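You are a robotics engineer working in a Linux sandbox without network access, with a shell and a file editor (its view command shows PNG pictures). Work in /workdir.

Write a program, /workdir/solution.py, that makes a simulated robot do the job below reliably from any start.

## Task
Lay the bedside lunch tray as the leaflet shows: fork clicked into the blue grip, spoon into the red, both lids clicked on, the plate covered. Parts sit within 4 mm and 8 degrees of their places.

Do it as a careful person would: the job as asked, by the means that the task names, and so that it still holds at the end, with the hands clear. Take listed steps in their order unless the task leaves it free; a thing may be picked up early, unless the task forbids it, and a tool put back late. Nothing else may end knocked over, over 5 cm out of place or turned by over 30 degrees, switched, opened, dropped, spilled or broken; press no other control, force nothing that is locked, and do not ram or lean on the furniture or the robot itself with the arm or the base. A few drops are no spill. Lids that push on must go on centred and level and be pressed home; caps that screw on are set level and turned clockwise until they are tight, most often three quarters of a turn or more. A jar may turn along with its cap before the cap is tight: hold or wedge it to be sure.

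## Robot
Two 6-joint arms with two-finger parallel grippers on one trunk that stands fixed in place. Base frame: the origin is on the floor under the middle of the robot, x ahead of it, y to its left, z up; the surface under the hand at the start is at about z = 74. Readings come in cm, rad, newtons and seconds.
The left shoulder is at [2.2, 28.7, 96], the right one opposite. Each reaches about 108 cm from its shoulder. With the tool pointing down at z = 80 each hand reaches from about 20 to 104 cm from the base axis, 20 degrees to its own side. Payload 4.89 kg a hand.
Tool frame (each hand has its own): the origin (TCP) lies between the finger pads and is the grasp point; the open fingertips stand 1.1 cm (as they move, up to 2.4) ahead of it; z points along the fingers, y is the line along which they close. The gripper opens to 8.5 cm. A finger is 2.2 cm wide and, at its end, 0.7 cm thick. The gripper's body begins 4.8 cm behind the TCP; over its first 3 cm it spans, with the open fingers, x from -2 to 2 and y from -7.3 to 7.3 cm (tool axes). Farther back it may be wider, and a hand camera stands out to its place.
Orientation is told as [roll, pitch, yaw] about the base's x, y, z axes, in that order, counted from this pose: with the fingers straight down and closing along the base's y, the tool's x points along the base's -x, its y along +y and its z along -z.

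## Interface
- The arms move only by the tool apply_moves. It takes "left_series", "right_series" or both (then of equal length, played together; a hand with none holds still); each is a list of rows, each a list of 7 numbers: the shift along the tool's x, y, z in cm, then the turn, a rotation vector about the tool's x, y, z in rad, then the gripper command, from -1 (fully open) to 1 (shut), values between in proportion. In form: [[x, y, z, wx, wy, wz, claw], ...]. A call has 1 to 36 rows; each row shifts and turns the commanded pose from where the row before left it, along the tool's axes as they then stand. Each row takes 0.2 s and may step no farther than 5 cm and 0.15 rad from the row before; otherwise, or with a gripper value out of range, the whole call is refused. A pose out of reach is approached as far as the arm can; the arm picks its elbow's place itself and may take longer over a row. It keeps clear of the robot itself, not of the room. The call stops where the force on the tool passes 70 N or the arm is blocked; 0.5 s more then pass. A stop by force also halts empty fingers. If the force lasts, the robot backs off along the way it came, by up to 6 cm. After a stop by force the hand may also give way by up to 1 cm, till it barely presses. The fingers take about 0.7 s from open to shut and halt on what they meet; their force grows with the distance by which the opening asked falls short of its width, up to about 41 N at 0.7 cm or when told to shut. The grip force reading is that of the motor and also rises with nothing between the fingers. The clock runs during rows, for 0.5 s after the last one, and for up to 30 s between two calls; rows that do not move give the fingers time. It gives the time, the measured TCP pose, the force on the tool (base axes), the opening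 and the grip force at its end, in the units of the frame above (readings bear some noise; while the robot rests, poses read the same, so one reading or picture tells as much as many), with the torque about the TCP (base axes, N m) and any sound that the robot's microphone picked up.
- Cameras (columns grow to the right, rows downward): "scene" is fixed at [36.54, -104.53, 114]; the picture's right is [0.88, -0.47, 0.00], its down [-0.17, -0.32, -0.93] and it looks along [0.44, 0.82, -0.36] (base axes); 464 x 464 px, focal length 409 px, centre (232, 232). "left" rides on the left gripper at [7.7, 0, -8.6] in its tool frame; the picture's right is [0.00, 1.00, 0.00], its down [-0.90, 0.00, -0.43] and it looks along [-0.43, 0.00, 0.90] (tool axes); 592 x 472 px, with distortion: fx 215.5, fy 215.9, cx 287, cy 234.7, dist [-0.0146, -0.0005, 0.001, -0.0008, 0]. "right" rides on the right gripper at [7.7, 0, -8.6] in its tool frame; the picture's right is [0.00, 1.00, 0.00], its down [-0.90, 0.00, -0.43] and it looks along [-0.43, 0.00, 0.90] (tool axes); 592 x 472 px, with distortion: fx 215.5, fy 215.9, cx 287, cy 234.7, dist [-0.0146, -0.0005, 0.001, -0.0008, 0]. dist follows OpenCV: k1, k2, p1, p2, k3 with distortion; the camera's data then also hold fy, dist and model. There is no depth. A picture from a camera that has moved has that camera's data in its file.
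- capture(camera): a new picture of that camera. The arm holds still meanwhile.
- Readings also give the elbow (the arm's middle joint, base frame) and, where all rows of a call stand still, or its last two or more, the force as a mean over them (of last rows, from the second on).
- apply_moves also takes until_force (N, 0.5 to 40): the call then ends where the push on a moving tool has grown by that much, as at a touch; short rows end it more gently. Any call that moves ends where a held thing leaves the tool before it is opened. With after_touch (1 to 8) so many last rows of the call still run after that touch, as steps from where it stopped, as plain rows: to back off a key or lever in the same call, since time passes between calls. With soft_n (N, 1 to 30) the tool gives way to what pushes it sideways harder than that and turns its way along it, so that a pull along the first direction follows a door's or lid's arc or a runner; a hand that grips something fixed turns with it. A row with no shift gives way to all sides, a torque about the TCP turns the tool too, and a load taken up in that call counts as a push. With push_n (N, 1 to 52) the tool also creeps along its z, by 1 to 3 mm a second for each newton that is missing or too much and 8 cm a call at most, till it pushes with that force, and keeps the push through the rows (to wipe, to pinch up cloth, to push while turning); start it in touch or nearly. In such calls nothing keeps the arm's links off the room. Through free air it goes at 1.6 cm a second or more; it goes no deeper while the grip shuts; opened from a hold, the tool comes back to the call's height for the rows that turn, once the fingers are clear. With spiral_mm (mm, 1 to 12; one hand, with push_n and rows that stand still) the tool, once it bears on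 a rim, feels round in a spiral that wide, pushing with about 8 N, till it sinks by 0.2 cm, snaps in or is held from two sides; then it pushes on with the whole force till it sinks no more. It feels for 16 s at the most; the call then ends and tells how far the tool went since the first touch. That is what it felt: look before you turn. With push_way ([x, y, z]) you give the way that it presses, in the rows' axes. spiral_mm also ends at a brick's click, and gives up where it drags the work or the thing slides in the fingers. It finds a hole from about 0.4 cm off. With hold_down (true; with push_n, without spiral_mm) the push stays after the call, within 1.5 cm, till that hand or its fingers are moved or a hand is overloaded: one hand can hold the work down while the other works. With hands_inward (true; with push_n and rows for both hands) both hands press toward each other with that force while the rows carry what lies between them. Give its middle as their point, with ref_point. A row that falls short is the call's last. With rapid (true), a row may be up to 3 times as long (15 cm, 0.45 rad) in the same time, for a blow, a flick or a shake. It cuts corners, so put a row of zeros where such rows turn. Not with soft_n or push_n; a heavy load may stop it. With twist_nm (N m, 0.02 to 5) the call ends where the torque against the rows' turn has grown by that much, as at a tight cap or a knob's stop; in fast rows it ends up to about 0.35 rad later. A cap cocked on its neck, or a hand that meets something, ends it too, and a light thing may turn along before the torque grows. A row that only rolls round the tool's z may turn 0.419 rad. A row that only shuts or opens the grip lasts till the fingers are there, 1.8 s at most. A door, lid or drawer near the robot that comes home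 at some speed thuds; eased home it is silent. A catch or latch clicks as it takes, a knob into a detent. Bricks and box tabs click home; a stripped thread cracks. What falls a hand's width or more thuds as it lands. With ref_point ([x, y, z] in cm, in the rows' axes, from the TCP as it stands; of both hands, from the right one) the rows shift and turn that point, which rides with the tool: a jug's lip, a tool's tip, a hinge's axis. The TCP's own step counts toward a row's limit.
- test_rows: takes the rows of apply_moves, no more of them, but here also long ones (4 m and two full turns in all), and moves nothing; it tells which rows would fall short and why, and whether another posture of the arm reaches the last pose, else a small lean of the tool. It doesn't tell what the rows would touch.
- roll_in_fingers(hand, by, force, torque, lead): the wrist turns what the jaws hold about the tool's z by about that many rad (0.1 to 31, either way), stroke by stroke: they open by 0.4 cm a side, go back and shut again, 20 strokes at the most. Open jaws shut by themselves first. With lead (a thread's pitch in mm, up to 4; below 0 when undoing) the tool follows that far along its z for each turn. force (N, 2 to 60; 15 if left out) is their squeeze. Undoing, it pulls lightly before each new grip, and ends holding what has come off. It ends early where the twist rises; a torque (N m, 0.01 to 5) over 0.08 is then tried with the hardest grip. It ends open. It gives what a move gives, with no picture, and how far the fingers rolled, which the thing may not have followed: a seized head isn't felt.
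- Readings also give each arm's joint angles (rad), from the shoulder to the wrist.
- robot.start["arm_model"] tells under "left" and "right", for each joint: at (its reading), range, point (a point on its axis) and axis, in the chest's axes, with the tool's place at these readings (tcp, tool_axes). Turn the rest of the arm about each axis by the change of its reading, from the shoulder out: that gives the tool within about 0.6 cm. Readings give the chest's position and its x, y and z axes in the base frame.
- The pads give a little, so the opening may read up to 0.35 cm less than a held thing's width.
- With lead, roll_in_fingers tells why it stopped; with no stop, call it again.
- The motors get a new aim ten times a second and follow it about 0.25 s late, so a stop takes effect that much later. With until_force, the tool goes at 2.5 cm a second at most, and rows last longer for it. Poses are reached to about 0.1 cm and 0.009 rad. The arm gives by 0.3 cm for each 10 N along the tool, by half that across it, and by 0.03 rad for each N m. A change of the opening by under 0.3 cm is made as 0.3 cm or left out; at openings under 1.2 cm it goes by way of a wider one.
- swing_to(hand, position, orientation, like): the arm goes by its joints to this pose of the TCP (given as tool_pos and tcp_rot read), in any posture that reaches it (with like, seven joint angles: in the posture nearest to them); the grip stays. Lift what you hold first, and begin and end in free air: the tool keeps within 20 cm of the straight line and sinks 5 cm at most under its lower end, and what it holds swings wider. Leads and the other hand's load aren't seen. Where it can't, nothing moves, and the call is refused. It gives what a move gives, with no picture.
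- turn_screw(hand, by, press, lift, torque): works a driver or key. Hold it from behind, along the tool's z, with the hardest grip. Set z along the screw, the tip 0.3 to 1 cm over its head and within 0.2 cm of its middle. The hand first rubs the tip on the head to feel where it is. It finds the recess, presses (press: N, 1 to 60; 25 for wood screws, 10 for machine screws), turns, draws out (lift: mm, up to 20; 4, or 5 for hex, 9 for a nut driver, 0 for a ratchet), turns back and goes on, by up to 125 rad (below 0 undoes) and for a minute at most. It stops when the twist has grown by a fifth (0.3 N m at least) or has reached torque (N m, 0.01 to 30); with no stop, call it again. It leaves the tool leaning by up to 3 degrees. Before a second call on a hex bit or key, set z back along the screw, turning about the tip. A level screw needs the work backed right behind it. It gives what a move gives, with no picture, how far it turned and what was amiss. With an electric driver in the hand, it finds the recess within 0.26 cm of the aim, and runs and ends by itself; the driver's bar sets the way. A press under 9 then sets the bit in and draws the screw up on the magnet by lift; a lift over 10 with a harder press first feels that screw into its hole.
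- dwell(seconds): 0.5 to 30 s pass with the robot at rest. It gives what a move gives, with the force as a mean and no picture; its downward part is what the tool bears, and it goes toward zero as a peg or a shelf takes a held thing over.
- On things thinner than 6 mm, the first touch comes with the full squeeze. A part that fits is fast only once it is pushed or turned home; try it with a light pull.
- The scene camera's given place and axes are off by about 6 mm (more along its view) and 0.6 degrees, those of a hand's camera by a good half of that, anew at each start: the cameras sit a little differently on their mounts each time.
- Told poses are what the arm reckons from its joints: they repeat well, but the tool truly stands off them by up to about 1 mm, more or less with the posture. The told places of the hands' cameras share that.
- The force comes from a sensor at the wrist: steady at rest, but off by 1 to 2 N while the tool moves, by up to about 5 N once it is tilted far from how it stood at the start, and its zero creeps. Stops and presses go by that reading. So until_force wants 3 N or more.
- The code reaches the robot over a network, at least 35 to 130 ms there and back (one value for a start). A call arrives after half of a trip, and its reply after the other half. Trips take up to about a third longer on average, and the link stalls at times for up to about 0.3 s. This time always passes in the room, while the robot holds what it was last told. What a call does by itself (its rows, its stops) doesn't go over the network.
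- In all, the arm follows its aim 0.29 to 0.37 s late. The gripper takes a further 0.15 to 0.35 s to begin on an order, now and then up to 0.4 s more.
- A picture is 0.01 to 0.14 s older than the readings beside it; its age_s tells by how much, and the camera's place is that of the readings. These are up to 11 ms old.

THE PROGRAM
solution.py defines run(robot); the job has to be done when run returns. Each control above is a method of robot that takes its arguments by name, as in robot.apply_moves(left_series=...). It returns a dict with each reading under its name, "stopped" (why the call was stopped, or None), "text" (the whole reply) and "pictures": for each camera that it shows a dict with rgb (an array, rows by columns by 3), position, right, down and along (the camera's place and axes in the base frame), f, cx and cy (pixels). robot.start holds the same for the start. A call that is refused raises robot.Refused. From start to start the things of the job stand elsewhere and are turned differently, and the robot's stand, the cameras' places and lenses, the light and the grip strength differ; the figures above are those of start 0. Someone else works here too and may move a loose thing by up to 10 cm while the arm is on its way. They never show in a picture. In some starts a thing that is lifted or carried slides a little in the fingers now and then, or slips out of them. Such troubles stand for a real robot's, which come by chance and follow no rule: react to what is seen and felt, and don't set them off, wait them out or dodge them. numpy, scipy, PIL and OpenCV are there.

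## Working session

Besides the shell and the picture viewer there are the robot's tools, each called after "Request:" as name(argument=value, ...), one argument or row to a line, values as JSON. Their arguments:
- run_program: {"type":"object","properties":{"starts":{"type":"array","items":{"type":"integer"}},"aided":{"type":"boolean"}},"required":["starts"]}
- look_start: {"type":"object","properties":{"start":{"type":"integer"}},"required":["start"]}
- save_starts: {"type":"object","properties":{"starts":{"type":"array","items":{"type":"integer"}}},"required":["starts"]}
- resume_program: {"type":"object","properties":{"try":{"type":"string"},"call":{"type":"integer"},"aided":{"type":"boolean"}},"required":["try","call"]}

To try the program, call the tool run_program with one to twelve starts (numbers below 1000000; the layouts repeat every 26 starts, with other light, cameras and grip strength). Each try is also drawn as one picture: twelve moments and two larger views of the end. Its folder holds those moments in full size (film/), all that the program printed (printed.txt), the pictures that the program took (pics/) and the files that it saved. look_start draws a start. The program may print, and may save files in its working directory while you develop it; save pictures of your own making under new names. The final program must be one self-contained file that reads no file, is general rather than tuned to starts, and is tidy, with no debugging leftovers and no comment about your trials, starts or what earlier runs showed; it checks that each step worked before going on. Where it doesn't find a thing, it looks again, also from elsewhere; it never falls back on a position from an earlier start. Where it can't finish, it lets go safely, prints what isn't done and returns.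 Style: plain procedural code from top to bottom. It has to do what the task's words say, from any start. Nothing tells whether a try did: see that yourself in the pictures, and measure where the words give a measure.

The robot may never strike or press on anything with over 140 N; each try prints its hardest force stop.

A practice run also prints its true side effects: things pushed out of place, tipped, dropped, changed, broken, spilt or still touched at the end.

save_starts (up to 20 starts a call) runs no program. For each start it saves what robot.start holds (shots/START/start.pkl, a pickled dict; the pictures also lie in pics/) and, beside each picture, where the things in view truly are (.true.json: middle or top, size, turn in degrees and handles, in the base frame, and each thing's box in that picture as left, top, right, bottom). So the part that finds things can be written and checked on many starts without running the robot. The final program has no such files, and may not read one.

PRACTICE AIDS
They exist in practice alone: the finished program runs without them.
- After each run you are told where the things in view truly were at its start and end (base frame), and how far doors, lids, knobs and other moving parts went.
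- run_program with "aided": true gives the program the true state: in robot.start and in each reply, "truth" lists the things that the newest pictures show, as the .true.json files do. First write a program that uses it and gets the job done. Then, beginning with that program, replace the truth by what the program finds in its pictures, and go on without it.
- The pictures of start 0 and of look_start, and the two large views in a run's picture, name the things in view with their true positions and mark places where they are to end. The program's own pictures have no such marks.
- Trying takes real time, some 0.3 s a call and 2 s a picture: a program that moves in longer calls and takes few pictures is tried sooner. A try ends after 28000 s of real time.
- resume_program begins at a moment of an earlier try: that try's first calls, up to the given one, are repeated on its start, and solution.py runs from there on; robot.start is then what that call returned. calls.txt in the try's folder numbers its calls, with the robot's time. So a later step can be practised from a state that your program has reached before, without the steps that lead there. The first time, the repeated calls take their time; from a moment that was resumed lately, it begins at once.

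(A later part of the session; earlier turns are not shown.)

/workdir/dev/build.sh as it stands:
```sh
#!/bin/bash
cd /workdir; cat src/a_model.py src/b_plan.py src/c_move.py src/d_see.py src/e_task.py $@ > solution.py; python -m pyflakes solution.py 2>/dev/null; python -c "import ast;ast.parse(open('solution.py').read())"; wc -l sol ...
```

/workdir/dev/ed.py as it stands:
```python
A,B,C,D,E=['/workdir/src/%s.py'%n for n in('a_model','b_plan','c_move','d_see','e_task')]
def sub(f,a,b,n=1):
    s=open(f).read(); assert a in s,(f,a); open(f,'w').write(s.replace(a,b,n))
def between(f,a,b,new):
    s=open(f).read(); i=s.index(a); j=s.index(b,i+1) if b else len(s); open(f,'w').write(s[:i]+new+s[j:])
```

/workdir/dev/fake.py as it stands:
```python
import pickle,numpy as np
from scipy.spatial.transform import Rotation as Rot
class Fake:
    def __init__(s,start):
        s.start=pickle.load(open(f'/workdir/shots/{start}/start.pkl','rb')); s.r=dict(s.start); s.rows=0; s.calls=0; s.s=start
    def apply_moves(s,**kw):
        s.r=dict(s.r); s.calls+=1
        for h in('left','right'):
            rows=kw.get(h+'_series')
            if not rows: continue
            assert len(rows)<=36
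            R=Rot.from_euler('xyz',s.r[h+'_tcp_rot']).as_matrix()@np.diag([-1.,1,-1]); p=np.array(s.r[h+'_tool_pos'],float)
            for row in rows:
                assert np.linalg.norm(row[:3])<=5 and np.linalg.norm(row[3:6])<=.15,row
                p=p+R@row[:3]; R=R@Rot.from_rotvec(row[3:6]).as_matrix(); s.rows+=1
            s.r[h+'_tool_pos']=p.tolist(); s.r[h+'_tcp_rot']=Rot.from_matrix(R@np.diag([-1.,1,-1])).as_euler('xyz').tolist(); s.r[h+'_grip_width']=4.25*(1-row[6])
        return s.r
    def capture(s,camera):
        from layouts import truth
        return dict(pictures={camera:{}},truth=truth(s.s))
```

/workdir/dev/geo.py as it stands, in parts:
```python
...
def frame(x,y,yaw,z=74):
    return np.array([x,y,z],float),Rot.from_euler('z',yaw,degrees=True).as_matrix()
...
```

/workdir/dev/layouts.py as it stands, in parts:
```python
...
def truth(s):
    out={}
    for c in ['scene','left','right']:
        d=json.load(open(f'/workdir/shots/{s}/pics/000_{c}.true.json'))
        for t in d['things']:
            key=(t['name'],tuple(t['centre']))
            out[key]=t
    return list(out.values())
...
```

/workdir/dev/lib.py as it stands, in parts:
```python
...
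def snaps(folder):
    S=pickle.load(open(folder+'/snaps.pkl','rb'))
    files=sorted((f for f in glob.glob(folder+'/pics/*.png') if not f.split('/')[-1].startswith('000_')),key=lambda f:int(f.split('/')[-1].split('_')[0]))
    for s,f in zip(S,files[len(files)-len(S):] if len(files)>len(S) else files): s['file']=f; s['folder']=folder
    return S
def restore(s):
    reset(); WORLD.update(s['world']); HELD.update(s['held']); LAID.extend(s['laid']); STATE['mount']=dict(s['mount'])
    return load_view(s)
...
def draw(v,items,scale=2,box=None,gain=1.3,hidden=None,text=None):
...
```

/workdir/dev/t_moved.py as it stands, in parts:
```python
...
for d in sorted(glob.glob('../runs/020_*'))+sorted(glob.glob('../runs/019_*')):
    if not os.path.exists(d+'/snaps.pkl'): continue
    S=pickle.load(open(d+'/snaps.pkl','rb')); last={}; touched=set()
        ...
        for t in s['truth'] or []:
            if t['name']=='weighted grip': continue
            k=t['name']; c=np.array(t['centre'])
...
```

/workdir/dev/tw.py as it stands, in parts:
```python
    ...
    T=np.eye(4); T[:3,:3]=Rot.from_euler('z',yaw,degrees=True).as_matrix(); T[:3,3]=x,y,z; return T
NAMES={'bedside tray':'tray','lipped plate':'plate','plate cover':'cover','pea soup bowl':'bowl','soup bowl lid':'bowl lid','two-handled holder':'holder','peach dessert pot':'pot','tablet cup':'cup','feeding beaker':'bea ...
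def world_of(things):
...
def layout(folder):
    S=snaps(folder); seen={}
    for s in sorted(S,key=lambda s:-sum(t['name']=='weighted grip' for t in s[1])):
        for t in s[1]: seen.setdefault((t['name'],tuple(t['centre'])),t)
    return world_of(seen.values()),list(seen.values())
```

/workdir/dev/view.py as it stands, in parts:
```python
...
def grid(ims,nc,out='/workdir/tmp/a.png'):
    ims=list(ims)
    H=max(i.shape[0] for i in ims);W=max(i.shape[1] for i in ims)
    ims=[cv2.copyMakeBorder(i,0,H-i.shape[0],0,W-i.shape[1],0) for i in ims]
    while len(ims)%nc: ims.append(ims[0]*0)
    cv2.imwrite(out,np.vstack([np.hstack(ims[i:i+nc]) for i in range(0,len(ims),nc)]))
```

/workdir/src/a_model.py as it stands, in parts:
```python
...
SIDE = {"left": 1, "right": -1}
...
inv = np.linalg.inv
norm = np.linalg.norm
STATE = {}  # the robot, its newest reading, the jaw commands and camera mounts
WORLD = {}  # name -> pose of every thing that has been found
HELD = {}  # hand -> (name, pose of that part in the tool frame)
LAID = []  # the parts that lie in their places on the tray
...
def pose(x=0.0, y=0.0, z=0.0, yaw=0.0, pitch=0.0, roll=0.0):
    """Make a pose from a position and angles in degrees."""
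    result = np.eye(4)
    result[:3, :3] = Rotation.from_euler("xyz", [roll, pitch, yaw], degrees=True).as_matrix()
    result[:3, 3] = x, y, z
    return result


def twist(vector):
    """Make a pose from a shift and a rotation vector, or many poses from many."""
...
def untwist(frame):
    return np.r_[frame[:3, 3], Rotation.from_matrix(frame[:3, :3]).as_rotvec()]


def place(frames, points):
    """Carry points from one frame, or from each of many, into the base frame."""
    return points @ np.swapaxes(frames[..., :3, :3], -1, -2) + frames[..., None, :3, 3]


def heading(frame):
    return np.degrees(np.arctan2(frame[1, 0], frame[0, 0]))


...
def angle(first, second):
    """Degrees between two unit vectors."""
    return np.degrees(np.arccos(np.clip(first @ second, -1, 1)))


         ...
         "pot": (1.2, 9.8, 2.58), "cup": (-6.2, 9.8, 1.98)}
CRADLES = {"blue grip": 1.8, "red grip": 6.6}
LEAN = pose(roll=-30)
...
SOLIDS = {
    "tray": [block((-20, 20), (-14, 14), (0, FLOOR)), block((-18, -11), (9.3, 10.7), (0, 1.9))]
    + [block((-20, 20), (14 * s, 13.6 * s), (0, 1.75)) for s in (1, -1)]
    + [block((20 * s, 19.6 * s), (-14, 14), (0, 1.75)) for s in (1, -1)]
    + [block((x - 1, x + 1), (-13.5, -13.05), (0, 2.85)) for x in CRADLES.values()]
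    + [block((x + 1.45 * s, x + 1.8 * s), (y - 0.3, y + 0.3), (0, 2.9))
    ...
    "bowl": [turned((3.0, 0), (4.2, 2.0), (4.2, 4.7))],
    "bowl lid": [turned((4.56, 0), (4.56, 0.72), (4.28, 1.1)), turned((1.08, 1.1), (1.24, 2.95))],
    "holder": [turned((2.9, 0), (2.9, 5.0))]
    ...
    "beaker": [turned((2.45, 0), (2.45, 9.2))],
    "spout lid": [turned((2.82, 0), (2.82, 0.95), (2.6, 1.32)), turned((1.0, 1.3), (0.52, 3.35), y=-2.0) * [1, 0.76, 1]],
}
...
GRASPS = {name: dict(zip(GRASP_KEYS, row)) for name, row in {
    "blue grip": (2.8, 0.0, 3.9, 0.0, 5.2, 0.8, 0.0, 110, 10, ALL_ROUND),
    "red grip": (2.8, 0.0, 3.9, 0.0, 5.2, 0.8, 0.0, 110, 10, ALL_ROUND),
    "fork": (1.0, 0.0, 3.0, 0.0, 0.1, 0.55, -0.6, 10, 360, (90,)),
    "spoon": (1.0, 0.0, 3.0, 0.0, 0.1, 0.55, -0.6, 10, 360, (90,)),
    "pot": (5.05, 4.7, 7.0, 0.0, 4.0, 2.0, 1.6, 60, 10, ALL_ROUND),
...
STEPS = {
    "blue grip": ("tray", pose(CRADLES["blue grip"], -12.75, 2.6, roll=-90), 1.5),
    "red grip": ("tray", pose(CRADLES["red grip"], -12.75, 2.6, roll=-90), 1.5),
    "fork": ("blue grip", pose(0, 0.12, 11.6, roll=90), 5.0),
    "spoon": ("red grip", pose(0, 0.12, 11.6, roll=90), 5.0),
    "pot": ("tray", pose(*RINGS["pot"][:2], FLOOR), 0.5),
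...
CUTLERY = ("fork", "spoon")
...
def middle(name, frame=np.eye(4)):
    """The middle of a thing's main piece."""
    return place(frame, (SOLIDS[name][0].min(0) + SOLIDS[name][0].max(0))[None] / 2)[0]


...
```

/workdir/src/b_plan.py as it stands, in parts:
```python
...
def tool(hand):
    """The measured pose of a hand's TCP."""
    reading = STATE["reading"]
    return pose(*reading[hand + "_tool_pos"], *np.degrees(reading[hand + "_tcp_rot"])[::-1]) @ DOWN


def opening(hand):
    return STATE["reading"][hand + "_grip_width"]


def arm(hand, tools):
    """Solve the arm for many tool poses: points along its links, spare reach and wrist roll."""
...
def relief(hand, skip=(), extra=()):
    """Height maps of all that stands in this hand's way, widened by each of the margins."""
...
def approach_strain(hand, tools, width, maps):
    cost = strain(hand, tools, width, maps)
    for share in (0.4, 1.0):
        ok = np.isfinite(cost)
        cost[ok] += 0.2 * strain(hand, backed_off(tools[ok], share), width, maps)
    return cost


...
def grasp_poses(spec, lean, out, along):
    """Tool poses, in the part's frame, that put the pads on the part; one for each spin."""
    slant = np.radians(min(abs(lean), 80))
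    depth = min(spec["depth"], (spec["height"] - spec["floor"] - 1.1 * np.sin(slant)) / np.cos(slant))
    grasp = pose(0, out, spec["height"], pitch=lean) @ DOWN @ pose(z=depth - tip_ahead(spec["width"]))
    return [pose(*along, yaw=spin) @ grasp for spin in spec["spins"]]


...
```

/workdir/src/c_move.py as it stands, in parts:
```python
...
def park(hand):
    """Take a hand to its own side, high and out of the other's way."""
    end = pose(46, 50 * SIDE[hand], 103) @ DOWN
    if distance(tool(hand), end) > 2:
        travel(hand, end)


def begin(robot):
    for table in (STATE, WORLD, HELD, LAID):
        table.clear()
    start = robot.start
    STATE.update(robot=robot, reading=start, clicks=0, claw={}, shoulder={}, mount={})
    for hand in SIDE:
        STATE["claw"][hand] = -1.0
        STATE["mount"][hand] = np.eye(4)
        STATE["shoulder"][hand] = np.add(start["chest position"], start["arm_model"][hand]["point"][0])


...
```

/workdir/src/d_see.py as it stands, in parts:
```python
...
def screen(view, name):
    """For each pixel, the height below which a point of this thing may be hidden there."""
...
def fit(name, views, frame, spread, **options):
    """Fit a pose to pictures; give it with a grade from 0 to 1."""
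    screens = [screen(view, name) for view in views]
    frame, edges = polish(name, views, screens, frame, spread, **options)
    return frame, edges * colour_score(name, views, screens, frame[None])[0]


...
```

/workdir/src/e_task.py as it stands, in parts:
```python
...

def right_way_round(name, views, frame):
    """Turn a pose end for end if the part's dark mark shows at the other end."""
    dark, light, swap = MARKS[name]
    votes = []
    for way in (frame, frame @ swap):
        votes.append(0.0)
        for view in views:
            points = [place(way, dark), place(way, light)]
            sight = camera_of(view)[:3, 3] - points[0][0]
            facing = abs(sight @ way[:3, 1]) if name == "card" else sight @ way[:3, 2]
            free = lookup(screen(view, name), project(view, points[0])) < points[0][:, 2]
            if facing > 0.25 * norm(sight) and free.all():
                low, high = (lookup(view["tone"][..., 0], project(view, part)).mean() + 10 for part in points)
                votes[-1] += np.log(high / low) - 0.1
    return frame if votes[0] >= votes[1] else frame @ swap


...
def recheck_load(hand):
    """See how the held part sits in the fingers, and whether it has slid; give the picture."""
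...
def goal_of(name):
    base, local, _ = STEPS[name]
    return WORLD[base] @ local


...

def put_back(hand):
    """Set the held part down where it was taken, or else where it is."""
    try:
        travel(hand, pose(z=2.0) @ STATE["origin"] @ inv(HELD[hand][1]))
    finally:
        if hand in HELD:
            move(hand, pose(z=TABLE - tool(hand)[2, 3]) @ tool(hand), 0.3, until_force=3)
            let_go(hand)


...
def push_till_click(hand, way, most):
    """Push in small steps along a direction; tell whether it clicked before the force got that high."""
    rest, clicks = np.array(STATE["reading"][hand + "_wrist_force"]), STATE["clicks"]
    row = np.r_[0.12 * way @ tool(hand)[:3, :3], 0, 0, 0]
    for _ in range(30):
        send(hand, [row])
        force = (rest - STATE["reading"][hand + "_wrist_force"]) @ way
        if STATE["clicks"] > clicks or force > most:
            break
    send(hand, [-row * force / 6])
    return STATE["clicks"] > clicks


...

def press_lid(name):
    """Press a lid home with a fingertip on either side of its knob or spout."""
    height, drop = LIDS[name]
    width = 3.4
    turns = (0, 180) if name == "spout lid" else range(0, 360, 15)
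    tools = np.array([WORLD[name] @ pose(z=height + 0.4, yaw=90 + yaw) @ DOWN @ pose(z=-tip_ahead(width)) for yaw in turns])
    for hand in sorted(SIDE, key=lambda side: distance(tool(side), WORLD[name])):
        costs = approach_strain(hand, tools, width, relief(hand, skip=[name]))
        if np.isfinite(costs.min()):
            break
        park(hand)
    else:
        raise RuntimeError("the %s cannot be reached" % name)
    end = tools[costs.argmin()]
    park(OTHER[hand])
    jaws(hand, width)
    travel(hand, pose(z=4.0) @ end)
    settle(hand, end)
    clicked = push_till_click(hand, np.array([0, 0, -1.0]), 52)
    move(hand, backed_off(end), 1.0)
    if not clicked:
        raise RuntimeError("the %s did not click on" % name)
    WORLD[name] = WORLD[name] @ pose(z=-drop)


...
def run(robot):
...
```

```bash
cd /workdir/dev; cat layouts.py | head -30; cat plantest.py | head -40
```

```text
import json,glob,pickle,numpy as np,cv2
def truth(s):
    out={}
    for c in ['scene','left','right']:
        d=json.load(open(f'/workdir/shots/{s}/pics/000_{c}.true.json'))
        for t in d['things']:
            key=(t['name'],tuple(t['centre']))
            out[key]=t
    return list(out.values())
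if __name__=='__main__':
    tiles=[]
    for s in range(26):
        T=truth(s)
        d=pickle.load(open(f'/workdir/shots/{s}/start.pkl','rb'))
        im=np.full((330,600,3),255,np.uint8)
        P=lambda x,y:(int(300-y*3.5),int(330-(x-35)*3.5))
        for t in T:
            x,y,z=t['centre']; sx,sy,sz=t['size']
            if t['tilt']>45: sy=sz
            a=np.radians(t['yaw']); u=np.array([np.cos(a),np.sin(a)]); v=np.array([-u[1],u[0]])
            if abs(sx-sy)<0.01: cv2.circle(im,P(x,y),int(sx/2*3.5),(0,0,0))
            else:
                pts=np.array([P(*(np.array([x,y])+i*u*sx/2+j*v*sy/2)) for i,j in[(1,1),(1,-1),(-1,-1),(-1,1)]])
                cv2.polylines(im,[pts],True,(0,0,0))
            cv2.putText(im,''.join(w[:2] for w in t['name'].split()),P(x,y),0,0.35,(0,0,255))
        cv2.putText(im,f'{s} n={len(T)}',(5,20),0,0.6,(255,0,0))
        tiles.append(im)
        print(s,len(T),d['left_tool_pos'],d['right_tool_pos'],d['pictures']['scene']['position'],[(t['centre'],t['yaw'],t['size']) for t in T if 'tray' in t['name']])
    tiles.append(tiles[0]*0)
    for k in range(3):
import sys,time; sys.path[:0]=['/workdir','/workdir/dev']
import numpy as np, fake, tw, glob
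from layouts import truth
src=''.join(open(f'/workdir/src/{n}.py').read() for n in('a_model','b_plan','c_move'))
exec(src)
for s in map(int,sys.argv[1:]):
    f=fake.Fake(s); begin(f); park('left'); park('right')
    fs=glob.glob(f'/workdir/runs/0[12]?_start{s}/snap_001_survey.pkl')
    W=tw.layout(fs[0].rsplit('/',1)[0])[0] if fs else tw.world_of(truth(s))
    if 'leaflet' not in W: W['leaflet']=pose(W['tray'][0,3]+31,W['tray'][1,3],74,-90)
    WORLD.update(W); out=[]; t=time.time()
    for name,(base,local) in STEPS.items():
        goal=WORLD[base]@local
        if name in('fork','spoon'): goal=WORLD['tray']@STEPS[base][1]@local
        p=plan(name,goal)
        if p is None and 'grip' in name:
            g=goal@pose(z=10,roll=180); p=plan(name,g)
            if p: c,h,o,put=STATE['debug']; out.append(f"[{h[0]}{o[1]:.0f}:{c}]"); WORLD[name]=g; p=plan(name,goal)
        if p is None: out.append(name.upper()+' NONE'); WORLD[name]=goal; continue
        c,h,o,put=STATE['debug']
        out.append(f"{name[:4]} {h[0]}{o[1]:.0f}:{c}"); WORLD[name]=goal@p[2] if 'grip' not in name else goal
    print(s,' '.join(out),round(time.time()-t)) if 0 else print(s,' '.join(o for o in out if o[:3] in('blu','red','for') or o[0]=='[' or 'NONE' in o),round(time.time()-t))
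```

```bash
cd /workdir/dev; cat > t_dry.py <<'E'
"""dry run with perfect sight: planning only"""
from lib import *
import fake
from layouts import truth
note_=[]; cur={}
def survey():
    s=STATE['robot'].s; park('left'); park('right')
    fs=glob.glob(f'/workdir/runs/019_start{s}/snap_001_survey.pkl')
    W=tw.layout(fs[0].rsplit('/',1)[0])[0] if fs else tw.world_of(truth(s))
    if 'leaflet' not in W: W['leaflet']=pose(W['tray'][0,3]+31,W['tray'][1,3],74,-90)
    WORLD.update(W); cur['miss']=[n for n in STEPS if n not in W]
photograph=lambda h:None; recheck=lambda n,v:0; recheck_load=lambda h:None; gone=lambda n,v:False; watch=lambda v,t:False; inspect=lambda:None
def search(n):
    if n not in WORLD: raise RuntimeError('unseen')
push_till_click=lambda *a:True
_jaws=jaws; _move=move; _follow=follow; _take=take
def take(name,goal):
    cur['name']=name; return _take(name,goal)
def jaws(h,w):
    n=cur.get('name'); fr=sys._getframe(1)
    if fr.f_code.co_name=='take' and w==GRASPS[n]['squeeze']: w=GRASPS[n]['width']
    _jaws(h,w)
def move(h,end,step=2.,**o):
    fn=sys._getframe(1).f_code.co_name
    if fn=='put' and o: end=pose(z=.7)@end
    r=_move(h,end,step,**o)
    return 'touch' if fn=='hold_tray' and o else r
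def follow(h,path,step=3.5,**o):
    if len(path)>2 and h in HELD:
        n,it=HELD[h]; z=place(path@it,np.concatenate(SOLIDS[n]))[...,2].min(1)-74; d=norm(np.diff(path[:,:3,3],axis=0),axis=1)
        note_.append('%s%s %s%.0f/%.1f/%.0f'%(n[:2],n.split()[-1][0]*(' ' in n),h[0],d.sum(),(z[1:]@d)/d.sum(),z.max()))
    return _follow(h,path,step,**o)
fake.Fake.Refused=KeyError
if __name__=='__main__':
  for s in map(int,sys.argv[1:]):
    f=fake.Fake(s); f.r.update(left_grip_force=9,right_grip_force=9); f.start=f.r; note_.clear(); t=time.time(); msgs=[]; print0=print
    globals()['print']=lambda *a,**k:msgs.append(a[0].split(': ')[-1])
    run(f); del globals()['print']
    print(s,' '.join(note_),cur['miss'],set(msgs)-{'the tray is laid','unseen'},f.calls,f.rows,round(time.time()-t),flush=True)
E
(timeout 560 python t_dry.py 0 1 2 > ../tmp/f1.txt 2>&1 & timeout 560 python t_dry.py 3 4 5 > ../tmp/f2.txt 2>&1; wait); cat ../tmp/f1.txt ../tmp/f2.txt | cut -c1-420
```

```text
Traceback (most recent call last):
  File "/workdir/dev/t_dry.py", line 38, in <module>
    run(f); del globals()['print']
    ~~~^^^
  File "SRC", line 1402, in run
  File "SRC", line 1379, in attempt
  File "SRC", line 979, in survey
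  File "SRC", line 903, in overview
  File "SRC", line 610, in photograph
KeyError: 'position'
Traceback (most recent call last):
  File "/workdir/dev/t_dry.py", line 38, in <module>
    run(f); del globals()['print']
    ~~~^^^
  File "SRC", line 1402, in run
  File "SRC", line 1379, in attempt
  File "SRC", line 979, in survey
  File "SRC", line 903, in overview
  File "SRC", line 610, in photograph
KeyError: 'position'
```

```bash
cd /workdir/dev; sed -i "s/^from lib import \*/exec(open('lib.py').read())/" t_dry.py; (timeout 560 python t_dry.py 0 1 2 > ../tmp/f1.txt 2>&1 & timeout 560 python t_dry.py 3 4 5 > ../tmp/f2.txt 2>&1; wait); cat ../tmp/f1.txt ../tmp/f2.txt | cut -c1-420
```

```text
0 blg r61/3.2/5 reg r74/3.4/6 fo r50/5.2/6 po r46/5.1/7 cu l22/3.9/4 ca l18/3.7/4 pl r21/3.8/4 co l42/4.4/6 bo r36/3.8/5 bol r62/4.5/8 ho r17/3.6/4 be r39/4.2/8 spl r26/8.3/13 [] {'no hand can take the spoon to its place', 'spoon'} 211 1517 23
1 blg l75/3.1/5 reg l63/3.6/6 fo r0/3.4/4 sp r45/5.6/8 po r18/3.3/4 cu r33/3.9/7 ca l20/3.8/4 pl l24/3.7/4 co l56/3.9/6 bo r36/3.6/4 bol r66/4.6/8 ho r20/3.6/4 be r25/5.4/8 spl r33/7.3/13 [] {'fork', 'no free way for the right hand', 'no hand can take the fork to its place'} 225 1558 20
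2 blg l61/3.0/5 reg l52/3.0/6 fo r48/4.6/6 po r51/4.1/6 cu r32/3.6/4 ca l42/3.9/4 pl l40/4.7/6 co l52/5.2/6 bo r37/4.2/6 bol r59/6.3/8 ho r50/6.6/8 be r57/6.3/8 spl r45/8.8/13 [] {'no hand can take the spoon to its place', 'spoon'} 214 1710 19
3 blg l67/3.1/5 reg l72/3.4/6 reg l5/5.3/6 po r18/3.5/4 cu r18/3.1/4 ca r21/3.5/4 pl l32/2.9/4 co l40/4.6/6 bo r48/3.3/4 bol r38/5.1/8 ho r47/2.8/4 be r44/4.0/8 spl r30/7.5/13 [] {'fork, spoon', 'no hand can take the spoon to its place', 'no hand can take the fork to its place'} 204 1489 31
4 blg r32/3.8/5 reg l65/4.4/6 reg l5/5.2/6 po r14/3.6/4 cu r28/2.9/4 ca l13/4.0/4 pl l16/3.5/4 co l33/5.4/6 bo r29/3.1/4 bol r50/4.1/8 ho r43/3.5/6 be r34/4.5/8 spl r37/6.6/13 [] {'fork, spoon', 'no hand can take the spoon to its place', 'no hand can take the fork to its place'} 204 1430 34
5 blg r54/4.6/5 reg r64/4.1/6 fo r49/4.9/7 sp r50/4.8/6 po r14/3.9/6 cu l22/3.8/4 ca l15/4.0/4 pl l25/3.6/4 co l40/4.4/6 bo r29/3.8/4 bol r40/4.8/8 ho r20/3.5/4 be r36/4.3/8 spl r46/5.7/13 [] set() 232 1667 16
```

```bash
cd /workdir/dev; cat > t_x.py <<'E'
exec(open('t_dry.py').read().split("if __name__")[0])
_plan=plan
def plan(name,start,goal):
    r=_plan(name,start,goal)
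    if r is None and name in CUTLERY:
        spec=GRASPS[name]
        for hand in SIDE:
            maps=relief(hand,skip=[name]); G=np.array([grasp_poses(spec,l,0,(0,0,0))[0] for l in(-10,0,10)])
            print0(name,hand,approach_strain(hand,start@G,3,maps).round(1),approach_strain(hand,goal@G,1.8,maps).round(1),*[(arm(hand,x@G)[1].round(1),arm(hand,x@G)[2].round()) for x in(start,goal)])
        raise SystemExit
    return r
print0=print
for s in(0,3,4):
    f=fake.Fake(s); f.r.update(left_grip_force=9,right_grip_force=9); f.start=f.r
    try: run(f)
    except SystemExit: pass
E
python t_x.py
```

```text
spoon left [inf inf inf] [inf inf inf] (array([-18.1, -22.4, -26.9]), array([27., 26., 25.])) (array([-13.9, -17.8, -21.2]), array([-59., -62., -64.]))
spoon right [1.6 1.6 1.6] [inf inf inf] (array([7.7, 7.8, 7.7]), array([55., 52., 48.])) (array([1.7, 2.1, 2.8]), array([ -4., -20., -32.]))
fork left [inf inf inf] [inf inf inf] (array([-3.2, -6. , -9.1]), array([60., 58., 56.])) (array([ -8.4, -12.5, -16.1]), array([-64., -67., -70.]))
fork right [1.7 1.7 1.7] [inf inf inf] (array([7.6, 7.8, 7.6]), array([100.,  95.,  90.])) (array([ 0.2, -0.1,  0.5]), array([ 20.,  -7., -30.]))
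fork left [inf inf inf] [inf inf inf] (array([-10.6, -14.7, -19.1]), array([33., 32., 30.])) (array([ -9. , -12.7, -15.8]), array([-69., -71., -72.]))
fork right [1.7 1.7 1.7] [inf inf inf] (array([7.7, 7.8, 7.7]), array([63., 59., 54.])) (array([-0.1,  0.2,  1.1]), array([  3., -22., -40.]))
```

```bash
cd /workdir/dev; python - <<'E'
from ed import *
between(E,'def goal_of(name):','def misplaced','''def goal_of(name):
    """Where a part belongs: on what carries it, but turned as the tray is."""
    base, local, _ = STEPS[name]
    spin = 0 if base == "tray" else heading(inv(WORLD[base]) @ goal_of(base))
    return WORLD[base] @ pose(yaw=spin) @ local


''')
E
(timeout 570 python t_dry.py $(seq 0 12) > ../tmp/f1.txt 2>&1 & timeout 570 python t_dry.py $(seq 13 25) > ../tmp/f2.txt 2>&1; wait); cat ../tmp/f1.txt ../tmp/f2.txt | sed 's/ po .* spl [^ ]*//' | cut -c1-250
```

```text
0 blg r61/3.2/5 reg r74/3.4/6 fo r50/5.2/6 sp r45/4.8/6 [] set() 231 1683 18
1 blg l75/3.1/5 reg l63/3.6/6 fo r53/5.7/8 sp r46/5.6/7 [] set() 232 1661 18
2 blg l61/3.0/5 reg l52/3.0/6 fo r50/4.8/6 sp r54/5.2/7 [] set() 235 1916 16
3 blg l67/3.1/5 reg l72/3.4/6 reg l5/5.3/6 fo r37/4.3/6 sp r33/4.2/6 [] set() 246 1805 18
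4 blg r32/3.8/5 reg l65/4.4/6 reg l5/5.2/6 fo r50/4.7/6 sp r44/4.3/6 [] set() 246 1767 20
5 blg r54/4.6/5 reg r64/4.1/6 fo r52/5.2/7 sp r49/4.6/6 [] set() 231 1632 16
6 blg l57/4.5/5 reg l66/4.0/6 reg l5/5.3/6 fo r49/5.5/7 sp r46/5.3/7 [] set() 246 1825 19
7 blg r63/3.1/5 reg r63/3.6/6 fo r51/5.2/7 sp r49/5.3/6 [] set() 230 1638 17
8 blg r53/4.3/5 reg r66/3.6/6 fo r46/5.1/6 sp r41/4.6/6 [] set() 230 1623 18
9 blg l60/4.6/5 reg l65/3.5/6 fo r47/5.0/6 sp r41/4.3/6 [] set() 231 1652 18
10 blg l69/3.8/5 blg l4/4.8/5 reg r57/4.5/6 fo r49/5.3/7 sp r42/4.6/6 [] set() 247 1824 18
11 blg l56/3.2/5 reg l72/3.4/6 reg l5/5.3/6 fo r49/5.4/7 sp r49/4.8/7 [] set() 246 1852 20
12 blg r58/3.9/5 reg l71/4.3/6 fo r46/5.3/7 sp r42/5.1/6 [] set() 232 1674 18
13 blg l63/3.4/5 reg r67/3.8/6 fo r50/4.4/6 sp r44/3.9/6 [] set() 231 1644 18
14 blg l54/3.1/5 reg l60/2.9/6 fo r50/4.5/6 sp r54/4.9/6 [] set() 235 1925 18
15 blg r53/4.7/5 reg r65/4.4/6 fo r41/5.2/7 sp r34/4.8/6 [] set() 230 1635 15
16 blg l54/4.1/5 reg l73/4.2/6 fo r52/5.1/6 sp r47/4.7/6 [] set() 232 1636 16
17 blg l52/4.5/5 reg l58/3.8/6 fo r58/5.4/8 sp r49/5.3/7 [] set() 230 1635 18
18 blg l62/3.2/5 reg l67/4.0/6 fo r46/5.0/6 sp r42/4.9/6 [] set() 231 1627 18
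19 blg l54/4.5/5 reg l42/4.2/6 fo r51/5.2/6 sp r48/5.0/7 [] set() 231 1649 18
20 blg l65/3.5/5 reg l45/4.1/6 fo r39/5.0/6 sp r37/4.5/6 [] set() 231 1651 16
21 blg l60/4.1/5 blg l4/4.8/5 reg r70/4.3/6 fo r49/5.4/6 sp r44/4.7/6 [] set() 245 1781 19
22 blg l33/3.7/5 reg l62/3.6/6 fo r51/4.9/6 sp r46/4.7/6 [] set() 231 1617 17
23 blg l52/4.6/5 reg l68/3.5/6 fo r56/5.8/8 sp r47/5.7/7 [] set() 231 1657 18
24 blg l54/4.6/5 reg l56/3.7/6 fo r49/5.6/7 sp r45/4.2/6 [] set() 230 1639 17
25 blg r53/3.2/5 reg l68/3.4/6 reg l5/5.2/6 fo r51/5.1/6 sp r44/5.0/6 [] set() 246 1782 19
```

```bash
cd /workdir/dev; ls ../runs/020_start0/film | head -3; head -c 300 ../runs/020_start0/printed.txt; grep -l "side eff" -r ../runs/020_start0 --include=*.txt; cat > wrap.py <<'E'


# ---- development logging
import pickle as _pk, time as _tm, traceback as _tb, inspect as _ins, warnings as _wn, random as _rd
_wn.simplefilter('ignore')
np.set_printoptions(suppress=True, precision=2, linewidth=200)
_L = open('log.txt', 'w'); _S = []; _depth = [0]; _T = {}; _done = set(); _msgs = []
_INJECT = globals().get('_INJECT', {})
def _log(*a): _L.write(' '.join(map(str, ('%6.1f' % STATE.get('reading', {}).get('t', 0), '  ' * _depth[0]) + a)) + '\n'); _L.flush()
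_print = print
def print(*a): _log('PRINT', *a); _msgs.append(a[0])
_TN = {'tray': 'bedside tray', 'plate': 'lipped plate', 'cover': 'plate cover', 'bowl': 'pea soup bowl', 'bowl lid': 'soup bowl lid', 'holder': 'two-handled holder', 'pot': 'peach dessert pot', 'cup': 'tablet cup', 'beaker': 'feeding beaker', 'card': 'diet card', 'spout lid': 'spout lid', 'fork': 'short fork', 'spoon': 'short spoon', 'blue grip': 'weighted grip', 'red grip': 'weighted grip'}
def _cmp(n):
    T = [t for t in (STATE['robot'].last or {}).get('truth') or [] if t['name'] == _TN.get(n)]
    if not T or n not in WORLD: return ''
    P = np.concatenate(SOLIDS[n]); c = place(WORLD[n], (P.min(0) + P.max(0))[None] / 2)[0]
    t = min(T, key=lambda t: norm(c - t['centre']))
    return 'ERR %s %s tilt %.0f/%s yaw %.0f/%s' % (n, c - t['centre'], angle(WORLD[n][:3, 1 if n in CUTLERY else 2], (0, 0, 1)), t['tilt'], heading(WORLD[n]), t['yaw'])
def _fmt(x):
    if isinstance(x, np.ndarray) and x.shape == (4, 4):
        return '<%.2f %.2f %.2f|%.0f %.0f %.0f>' % (*x[:3, 3], *Rotation.from_matrix(x[:3, :3]).as_euler('ZYX', degrees=True))
    if isinstance(x, (tuple, list)): return '(' + ', '.join(_fmt(y) for y in x[:4]) + (' ..' if len(x) > 4 else '') + ')'
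    if isinstance(x, dict): return 'v%s' % x.get('id')
    if isinstance(x, (float, np.floating)): return '%.2f' % x
    return 'f' if callable(x) else str(x)[:60]
def _wrap(n, head):
    f = globals()[n]
    def g(*a, **k):
        if head: _log('>', n, _fmt(a))
        _depth[0] += 1; t0 = _tm.process_time()
        try: r = f(*a, **k)
        except Exception as e:
            _depth[0] -= 1; _log('!', n, repr(e)); raise
        _depth[0] -= 1
        if n == 'fit' and _ins.currentframe().f_back.f_code.co_name == 'find' or n == 'gone' and not r: return r
        e = _cmp(a[0]) if n in ('recheck', 'search') else _cmp(HELD[a[0]][0]) if n == 'recheck_load' else _cmp('tray') if n in ('inspect', 'survey') else ''
        if not head or r is not None or e: _log('=', n, _fmt(a[:1]) if not head else '', '->', _fmt(r), e, '%.0fs' % (_tm.process_time() - t0) if _tm.process_time() - t0 > 5 else '')
        return r
    globals()[n] = g
class _Robot:
    def __init__(s, r): s.r = r; s.start = r.start; s.n = 0; s.last = None; s.Refused = r.Refused
    def capture(s, camera):
        s.n += 1; r = s.r.capture(camera=camera); s.last = r
        return r
    def apply_moves(s, **k):
        s.n += 1; h = 'left' if 'left_series' in k else 'right'; rows = k[h + '_series']
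        if h in HELD and len(rows) > 6 and HELD[h][0] not in _done and 'travel' in [f.function for f in _ins.stack(0)]:
            n = HELD[h][0]; _done.add(n)
            if _rd.random() < _INJECT.get(n, 0):
                i = _rd.randrange(0, len(rows) - 4); rows = [list(x) for x in rows[:i + 4]]; k[h + '_series'] = rows
                for x in rows[i:]: x[6] = max(-1, 1 - (GRASPS[n]['width'] + 2.0) / 4.25)
                _log('INJECT', n, i)
        r = s.r.apply_moves(**k); extra = ' '.join('%s=%s' % (a[:5], b) for a, b in k.items() if 'series' not in a and 'way' not in a)
        _log('.%d' % s.n, h[0], len(rows), extra, np.array(r[h + '_tool_pos']), 'F', np.array(r[h + '_wrist_force']), 'w', r[h + '_grip_width'], 'g', r[h + '_grip_force'], r.get('heard') or '', (r['stopped'] or '').split(': ', 1)[-1][:45], '' if r['stopped'] or 'short' not in r['text'] and 'meet' not in r['text'] else r['text'][:300].replace('\n', ' '))
        return r
_photo = photograph
def photograph(hand):
    v = _photo(hand); R = STATE['robot']; v['id'] = R.n; fr = _ins.stack(0)
    tag = '/'.join('%s:%s' % (f.function, f.frame.f_locals.get('name', '')) for f in fr[1:] if f.function not in ('g', 'run') and f.frame.f_globals is globals())
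    _S.append(dict(id=R.n, hand=hand, tag=tag, line=fr[1].lineno, pic={k: x for k, x in R.last['pictures'][hand].items() if k != 'rgb'}, truth=R.last.get('truth'),
                   reading={k: x for k, x in STATE['reading'].items() if k not in ('pictures', 'arm_model', 'truth', 'text')}, world=dict(WORLD), held=dict(HELD), laid=list(LAID), mount=dict(STATE['mount']),
                   claw=dict(STATE['claw']), origin=STATE.get('origin')))
    _log('photo', R.n, hand, tag.split('/')[0])
    return v
for _n in ('lay', 'take', 'put', 'thread', 'hold_tray', 'press_lid', 'search', 'survey', 'push_till_click', 'put_back', 'inspect'):
    if _n in globals(): _wrap(_n, True)
for _n in ('plan', 'fit', 'find', 'recheck', 'recheck_load', 'gone', 'right_way_round', 'misplaced'): _wrap(_n, False)
_run = run
def run(robot):
    try: _run(_Robot(robot))
    except Exception as e:
        _log(_tb.format_exc()); _print('CRASH', repr(e))
    finally:
        _pk.dump(_S, open('snaps.pkl', 'wb')); _print(len(_msgs) - 1, 'problems;', *_msgs[-1:], 'cpu %.0f' % _tm.process_time())
E
cat > inj.py <<'E'
_INJECT = dict.fromkeys(STEPS, 0.3); _INJECT.update(dict.fromkeys(("blue grip", "red grip", "fork", "spoon", "card", "beaker"), 0.5))
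E
./build.sh dev/inj.py dev/wrap.py
```

```text
00_0s.png
01_59s.png
02_88s.png
the right hand was stopped on its way
no hand can take the fork to its place
no hand can take the card to its place
the left hand was stopped on its way
the spout lid cannot be grasped
1491 solution.py
```

```bash
cd /workdir/dev; cat > t_slide.py <<'E'
exec(open('lib.py').read())
rng=np.random.default_rng(1)
for d in sys.argv[1:]:
    seen=set(); out=[]
    for s in snaps('../runs/'+d):
        tag=s['tag'].split('/')[0]
        if not s['held'] or tag.split(':')[0] not in('put','insert','recheck_load'): continue
        h=s['hand']
        if h not in s['held']: continue
        n,it=s['held'][h]
        if n in seen: continue
        seen.add(n); v=restore(s); globals()['photograph0']=photograph; 
        ph=photograph; globals()['photograph']=lambda h:v
        recheck_load(h); recheck_load(h); ref=HELD[h][1]; g=fit(n,[v],WORLD[n],(1e-3,0,0,0,0,0),windows=(.05,))[1]; es=[]; t=time.time()
        for k in range(4):
            a=rng.uniform(0,6.28); r=rng.uniform(.5,1.5); P=pose(z=1.5); dd=P@twist([r*np.cos(a),0,r*np.sin(a),0,rng.normal()*.1,0])@inv(P)
            HELD[h]=n,dd@ref; WORLD[n]=tool(h)@dd@ref; recheck_load(h); e=HELD[h][1]
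            es.append('%.2f/%.0f'%(norm(middle(n,e)-middle(n,ref)),angle(e[:3,2],ref[:3,2])))
        globals()['photograph']=ph
        print(d[-6:],n,'%.2f'%g,(middle(n,ref)-middle(n,it)).round(2),'%.0f°'%np.degrees(norm(untwist(inv(it)@ref)[3:])),*es,'%.1fs'%((time.time()-t)/4))
E
(python t_slide.py 020_start0 020_start1 > ../tmp/f1.txt 2>&1 & python t_slide.py 020_start4 > ../tmp/f2.txt 2>&1; wait); cat ../tmp/f1.txt ../tmp/f2.txt | cut -c1-150
```

```text
start0 red grip 0.70 [-0.01  0.05 -0.13] 1° 0.11/1 0.09/1 0.10/1 0.10/1 0.0s
start0 spoon 0.44 [-0.27  0.03  0.19] 0° 1.30/4 0.56/0 0.65/1 0.66/6 0.0s
start0 pot 0.64 [-0.09  0.   -0.03] 1° 0.02/1 0.03/0 0.01/0 0.16/5 0.0s
start0 cup 0.46 [-0.29  0.03  0.52] 1° 0.03/0 0.04/0 0.02/1 0.02/0 0.0s
start0 plate 0.31 [ 0.01  0.03 -0.05] 1° 0.03/0 0.02/0 0.02/0 0.02/0 0.0s
start0 bowl 0.49 [-0.21  0.09  0.19] 5° 0.03/0 0.02/0 0.02/0 0.01/0 0.0s
start0 bowl lid 0.56 [-0.04  0.03 -0.04] 2° 0.00/0 0.01/0 0.00/0 0.01/0 0.0s
start0 holder 0.53 [-0.04 -0.01  0.01] 0° 0.02/0 0.00/0 0.01/0 0.02/0 0.0s
start0 beaker 0.58 [ 0.17  0.02 -0.43] 1° 0.00/0 0.01/0 0.01/0 0.01/0 0.0s
start1 blue grip 0.72 [-0.03 -0.05 -0.09] 1° 0.07/1 0.06/0 0.07/0 0.23/2 0.1s
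start1 fork 0.45 [0.08 0.05 0.06] 1° 0.57/15 0.43/7 0.91/4 0.83/4 0.0s
start1 pot 0.62 [-0.22  0.03  0.21] 1° 0.21/11 0.08/4 0.04/0 0.21/12 0.0s
start1 cup 0.49 [-0.38  0.05  0.6 ] 1° 0.47/2 0.14/1 0.08/0 0.08/0 0.0s
start1 plate 0.37 [ 0. -0. -0.] 2° 0.02/1 0.02/1 0.02/1 0.02/1 0.0s
start1 cover 0.51 [-0.08  0.02 -0.07] 1° 0.01/0 0.01/0 0.01/0 0.01/0 0.0s
start1 bowl 0.47 [0.01 0.03 0.02] 1° 0.01/0 0.03/1 0.02/0 0.01/0 0.0s
start1 bowl lid 0.52 [-0.02  0.04 -0.12] 3° 0.03/0 0.02/0 0.01/0 0.00/0 0.0s
start1 holder 0.57 [-0.06  0.08 -0.02] 1° 0.04/0 0.04/0 0.03/0 0.01/0 0.0s
start1 beaker 0.56 [ 0.03 -0.01 -0.08] 1° 0.30/3 0.33/3 0.30/3 0.20/2 0.0s
start1 spout lid 0.44 [-0.02  0.11 -0.12] 2° 0.31/7 0.94/13 0.42/6 0.02/1 0.0s
start4 blue grip 0.73 [-0.02  0.02 -0.02] 0° 0.07/2 0.07/2 0.25/0 0.07/2 0.0s
start4 red grip 0.47 [2.49 0.   0.02] 22° 0.01/0 0.08/1 0.04/0 0.75/11 0.1s
start4 spoon 0.49 [ 0.04 -0.05  0.19] 1° 0.91/3 0.50/3 1.10/2 0.11/1 0.0s
start4 pot 0.68 [-0.24  0.01  0.21] 1° 0.01/0 0.00/0 0.00/0 0.01/0 0.0s
start4 cup 0.59 [-0.07  0.04  0.11] 1° 0.49/2 0.49/2 0.41/2 0.39/2 0.0s
start4 card 0.72 [0.25 0.04 0.5 ] 0° 0.02/0 0.08/1 0.04/0 0.01/0 0.0s
start4 plate 0.38 [-0.   -0.03 -0.02] 2° 0.01/0 0.01/0 0.01/0 0.03/0 0.0s
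start4 cover 0.54 [-0.09  0.01 -0.02] 1° 0.26/5 0.01/0 0.01/0 0.01/0 0.0s
start4 bowl 0.38 [ 0.06 -0.01 -0.01] 1° 0.02/0 0.01/0 0.01/0 0.01/0 0.0s
start4 bowl lid 0.58 [-0.08  0.04 -0.05] 2° 0.11/2 0.03/0 0.03/1 0.01/0 0.0s
start4 holder 0.56 [-0.02  0.08 -0.17] 1° 0.01/0 0.00/0 0.00/0 0.00/0 0.0s
start4 beaker 0.55 [ 0.16  0.04 -0.4 ] 1° 0.48/1 0.00/0 0.07/0 0.01/0 0.0s
start4 spout lid 0.45 [-0.02 -0.06  0.14] 7° 0.02/0 0.06/1 0.02/0 0.02/0 0.1s
```

```bash
cd /workdir/dev; cat > t_x.py <<'E'
exec(open('lib.py').read())
ims=[]
for d,n in(('020_start0','cup'),('020_start1','cup'),('020_start0','beaker'),('020_start4','pot'),('020_start0','spoon'),('020_start1','fork'),('020_start1','spout lid'),('020_start4','red grip')):
    s=[s for s in snaps('../runs/'+d) if s['held'].get(s['hand'],(0,))[0]==n and s['tag'].split(':')[0] in('put','insert')][0]
    v=restore(s); hid=screen(v,n); im=draw(v,[(n,WORLD[n])],2,hidden=hid,gain=1.2); ims.append(cv2.resize(im[240:800,320:850],None,fx=.72,fy=.72,interpolation=cv2.INTER_AREA))
grid(ims,4)
E
python t_x.py
```

```text
(no output)
```

View /workdir/tmp/a.png

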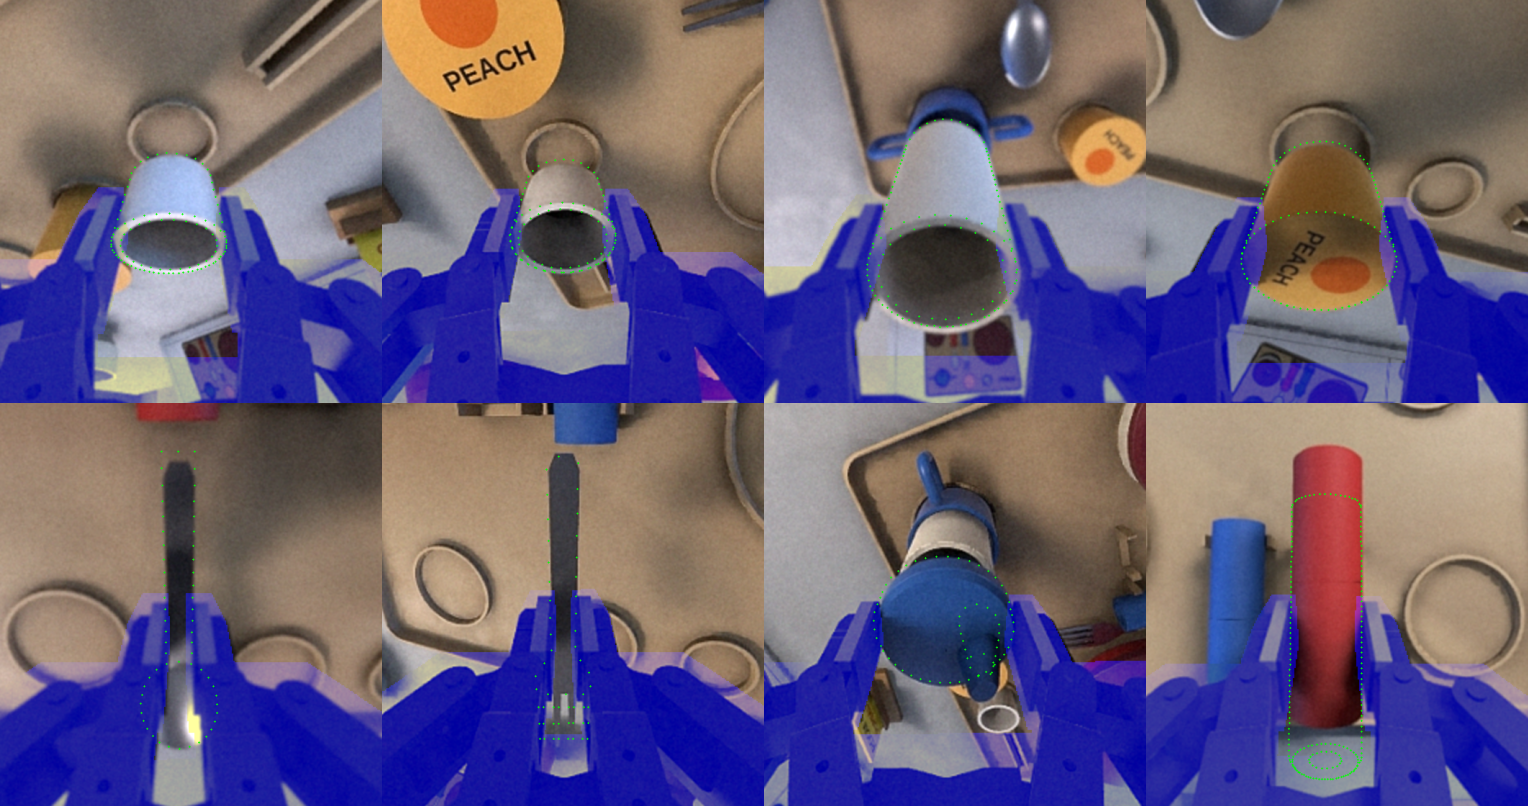

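```bash
cd /workdir/dev; cat > t_x.py <<'E'
exec(open('lib.py').read())
ims=[]
for d,n in(('020_start0','spoon'),('020_start1','fork'),('020_start4','spoon')):
    L=[s for s in snaps('../runs/'+d) if s['held'] and list(s['held'].values())[0][0]==n and s['hand'] not in s['held']]
    for s in (L[0],L[2]):
        v=restore(s); g=STEPS[n][0]; im=draw(v,[(n,WORLD[n]),(g,WORLD[g])],2,gain=1.2); ims.append(im[250:800,330:850])
grid(ims,3)
E
python t_x.py
```

```text
(no output)
```

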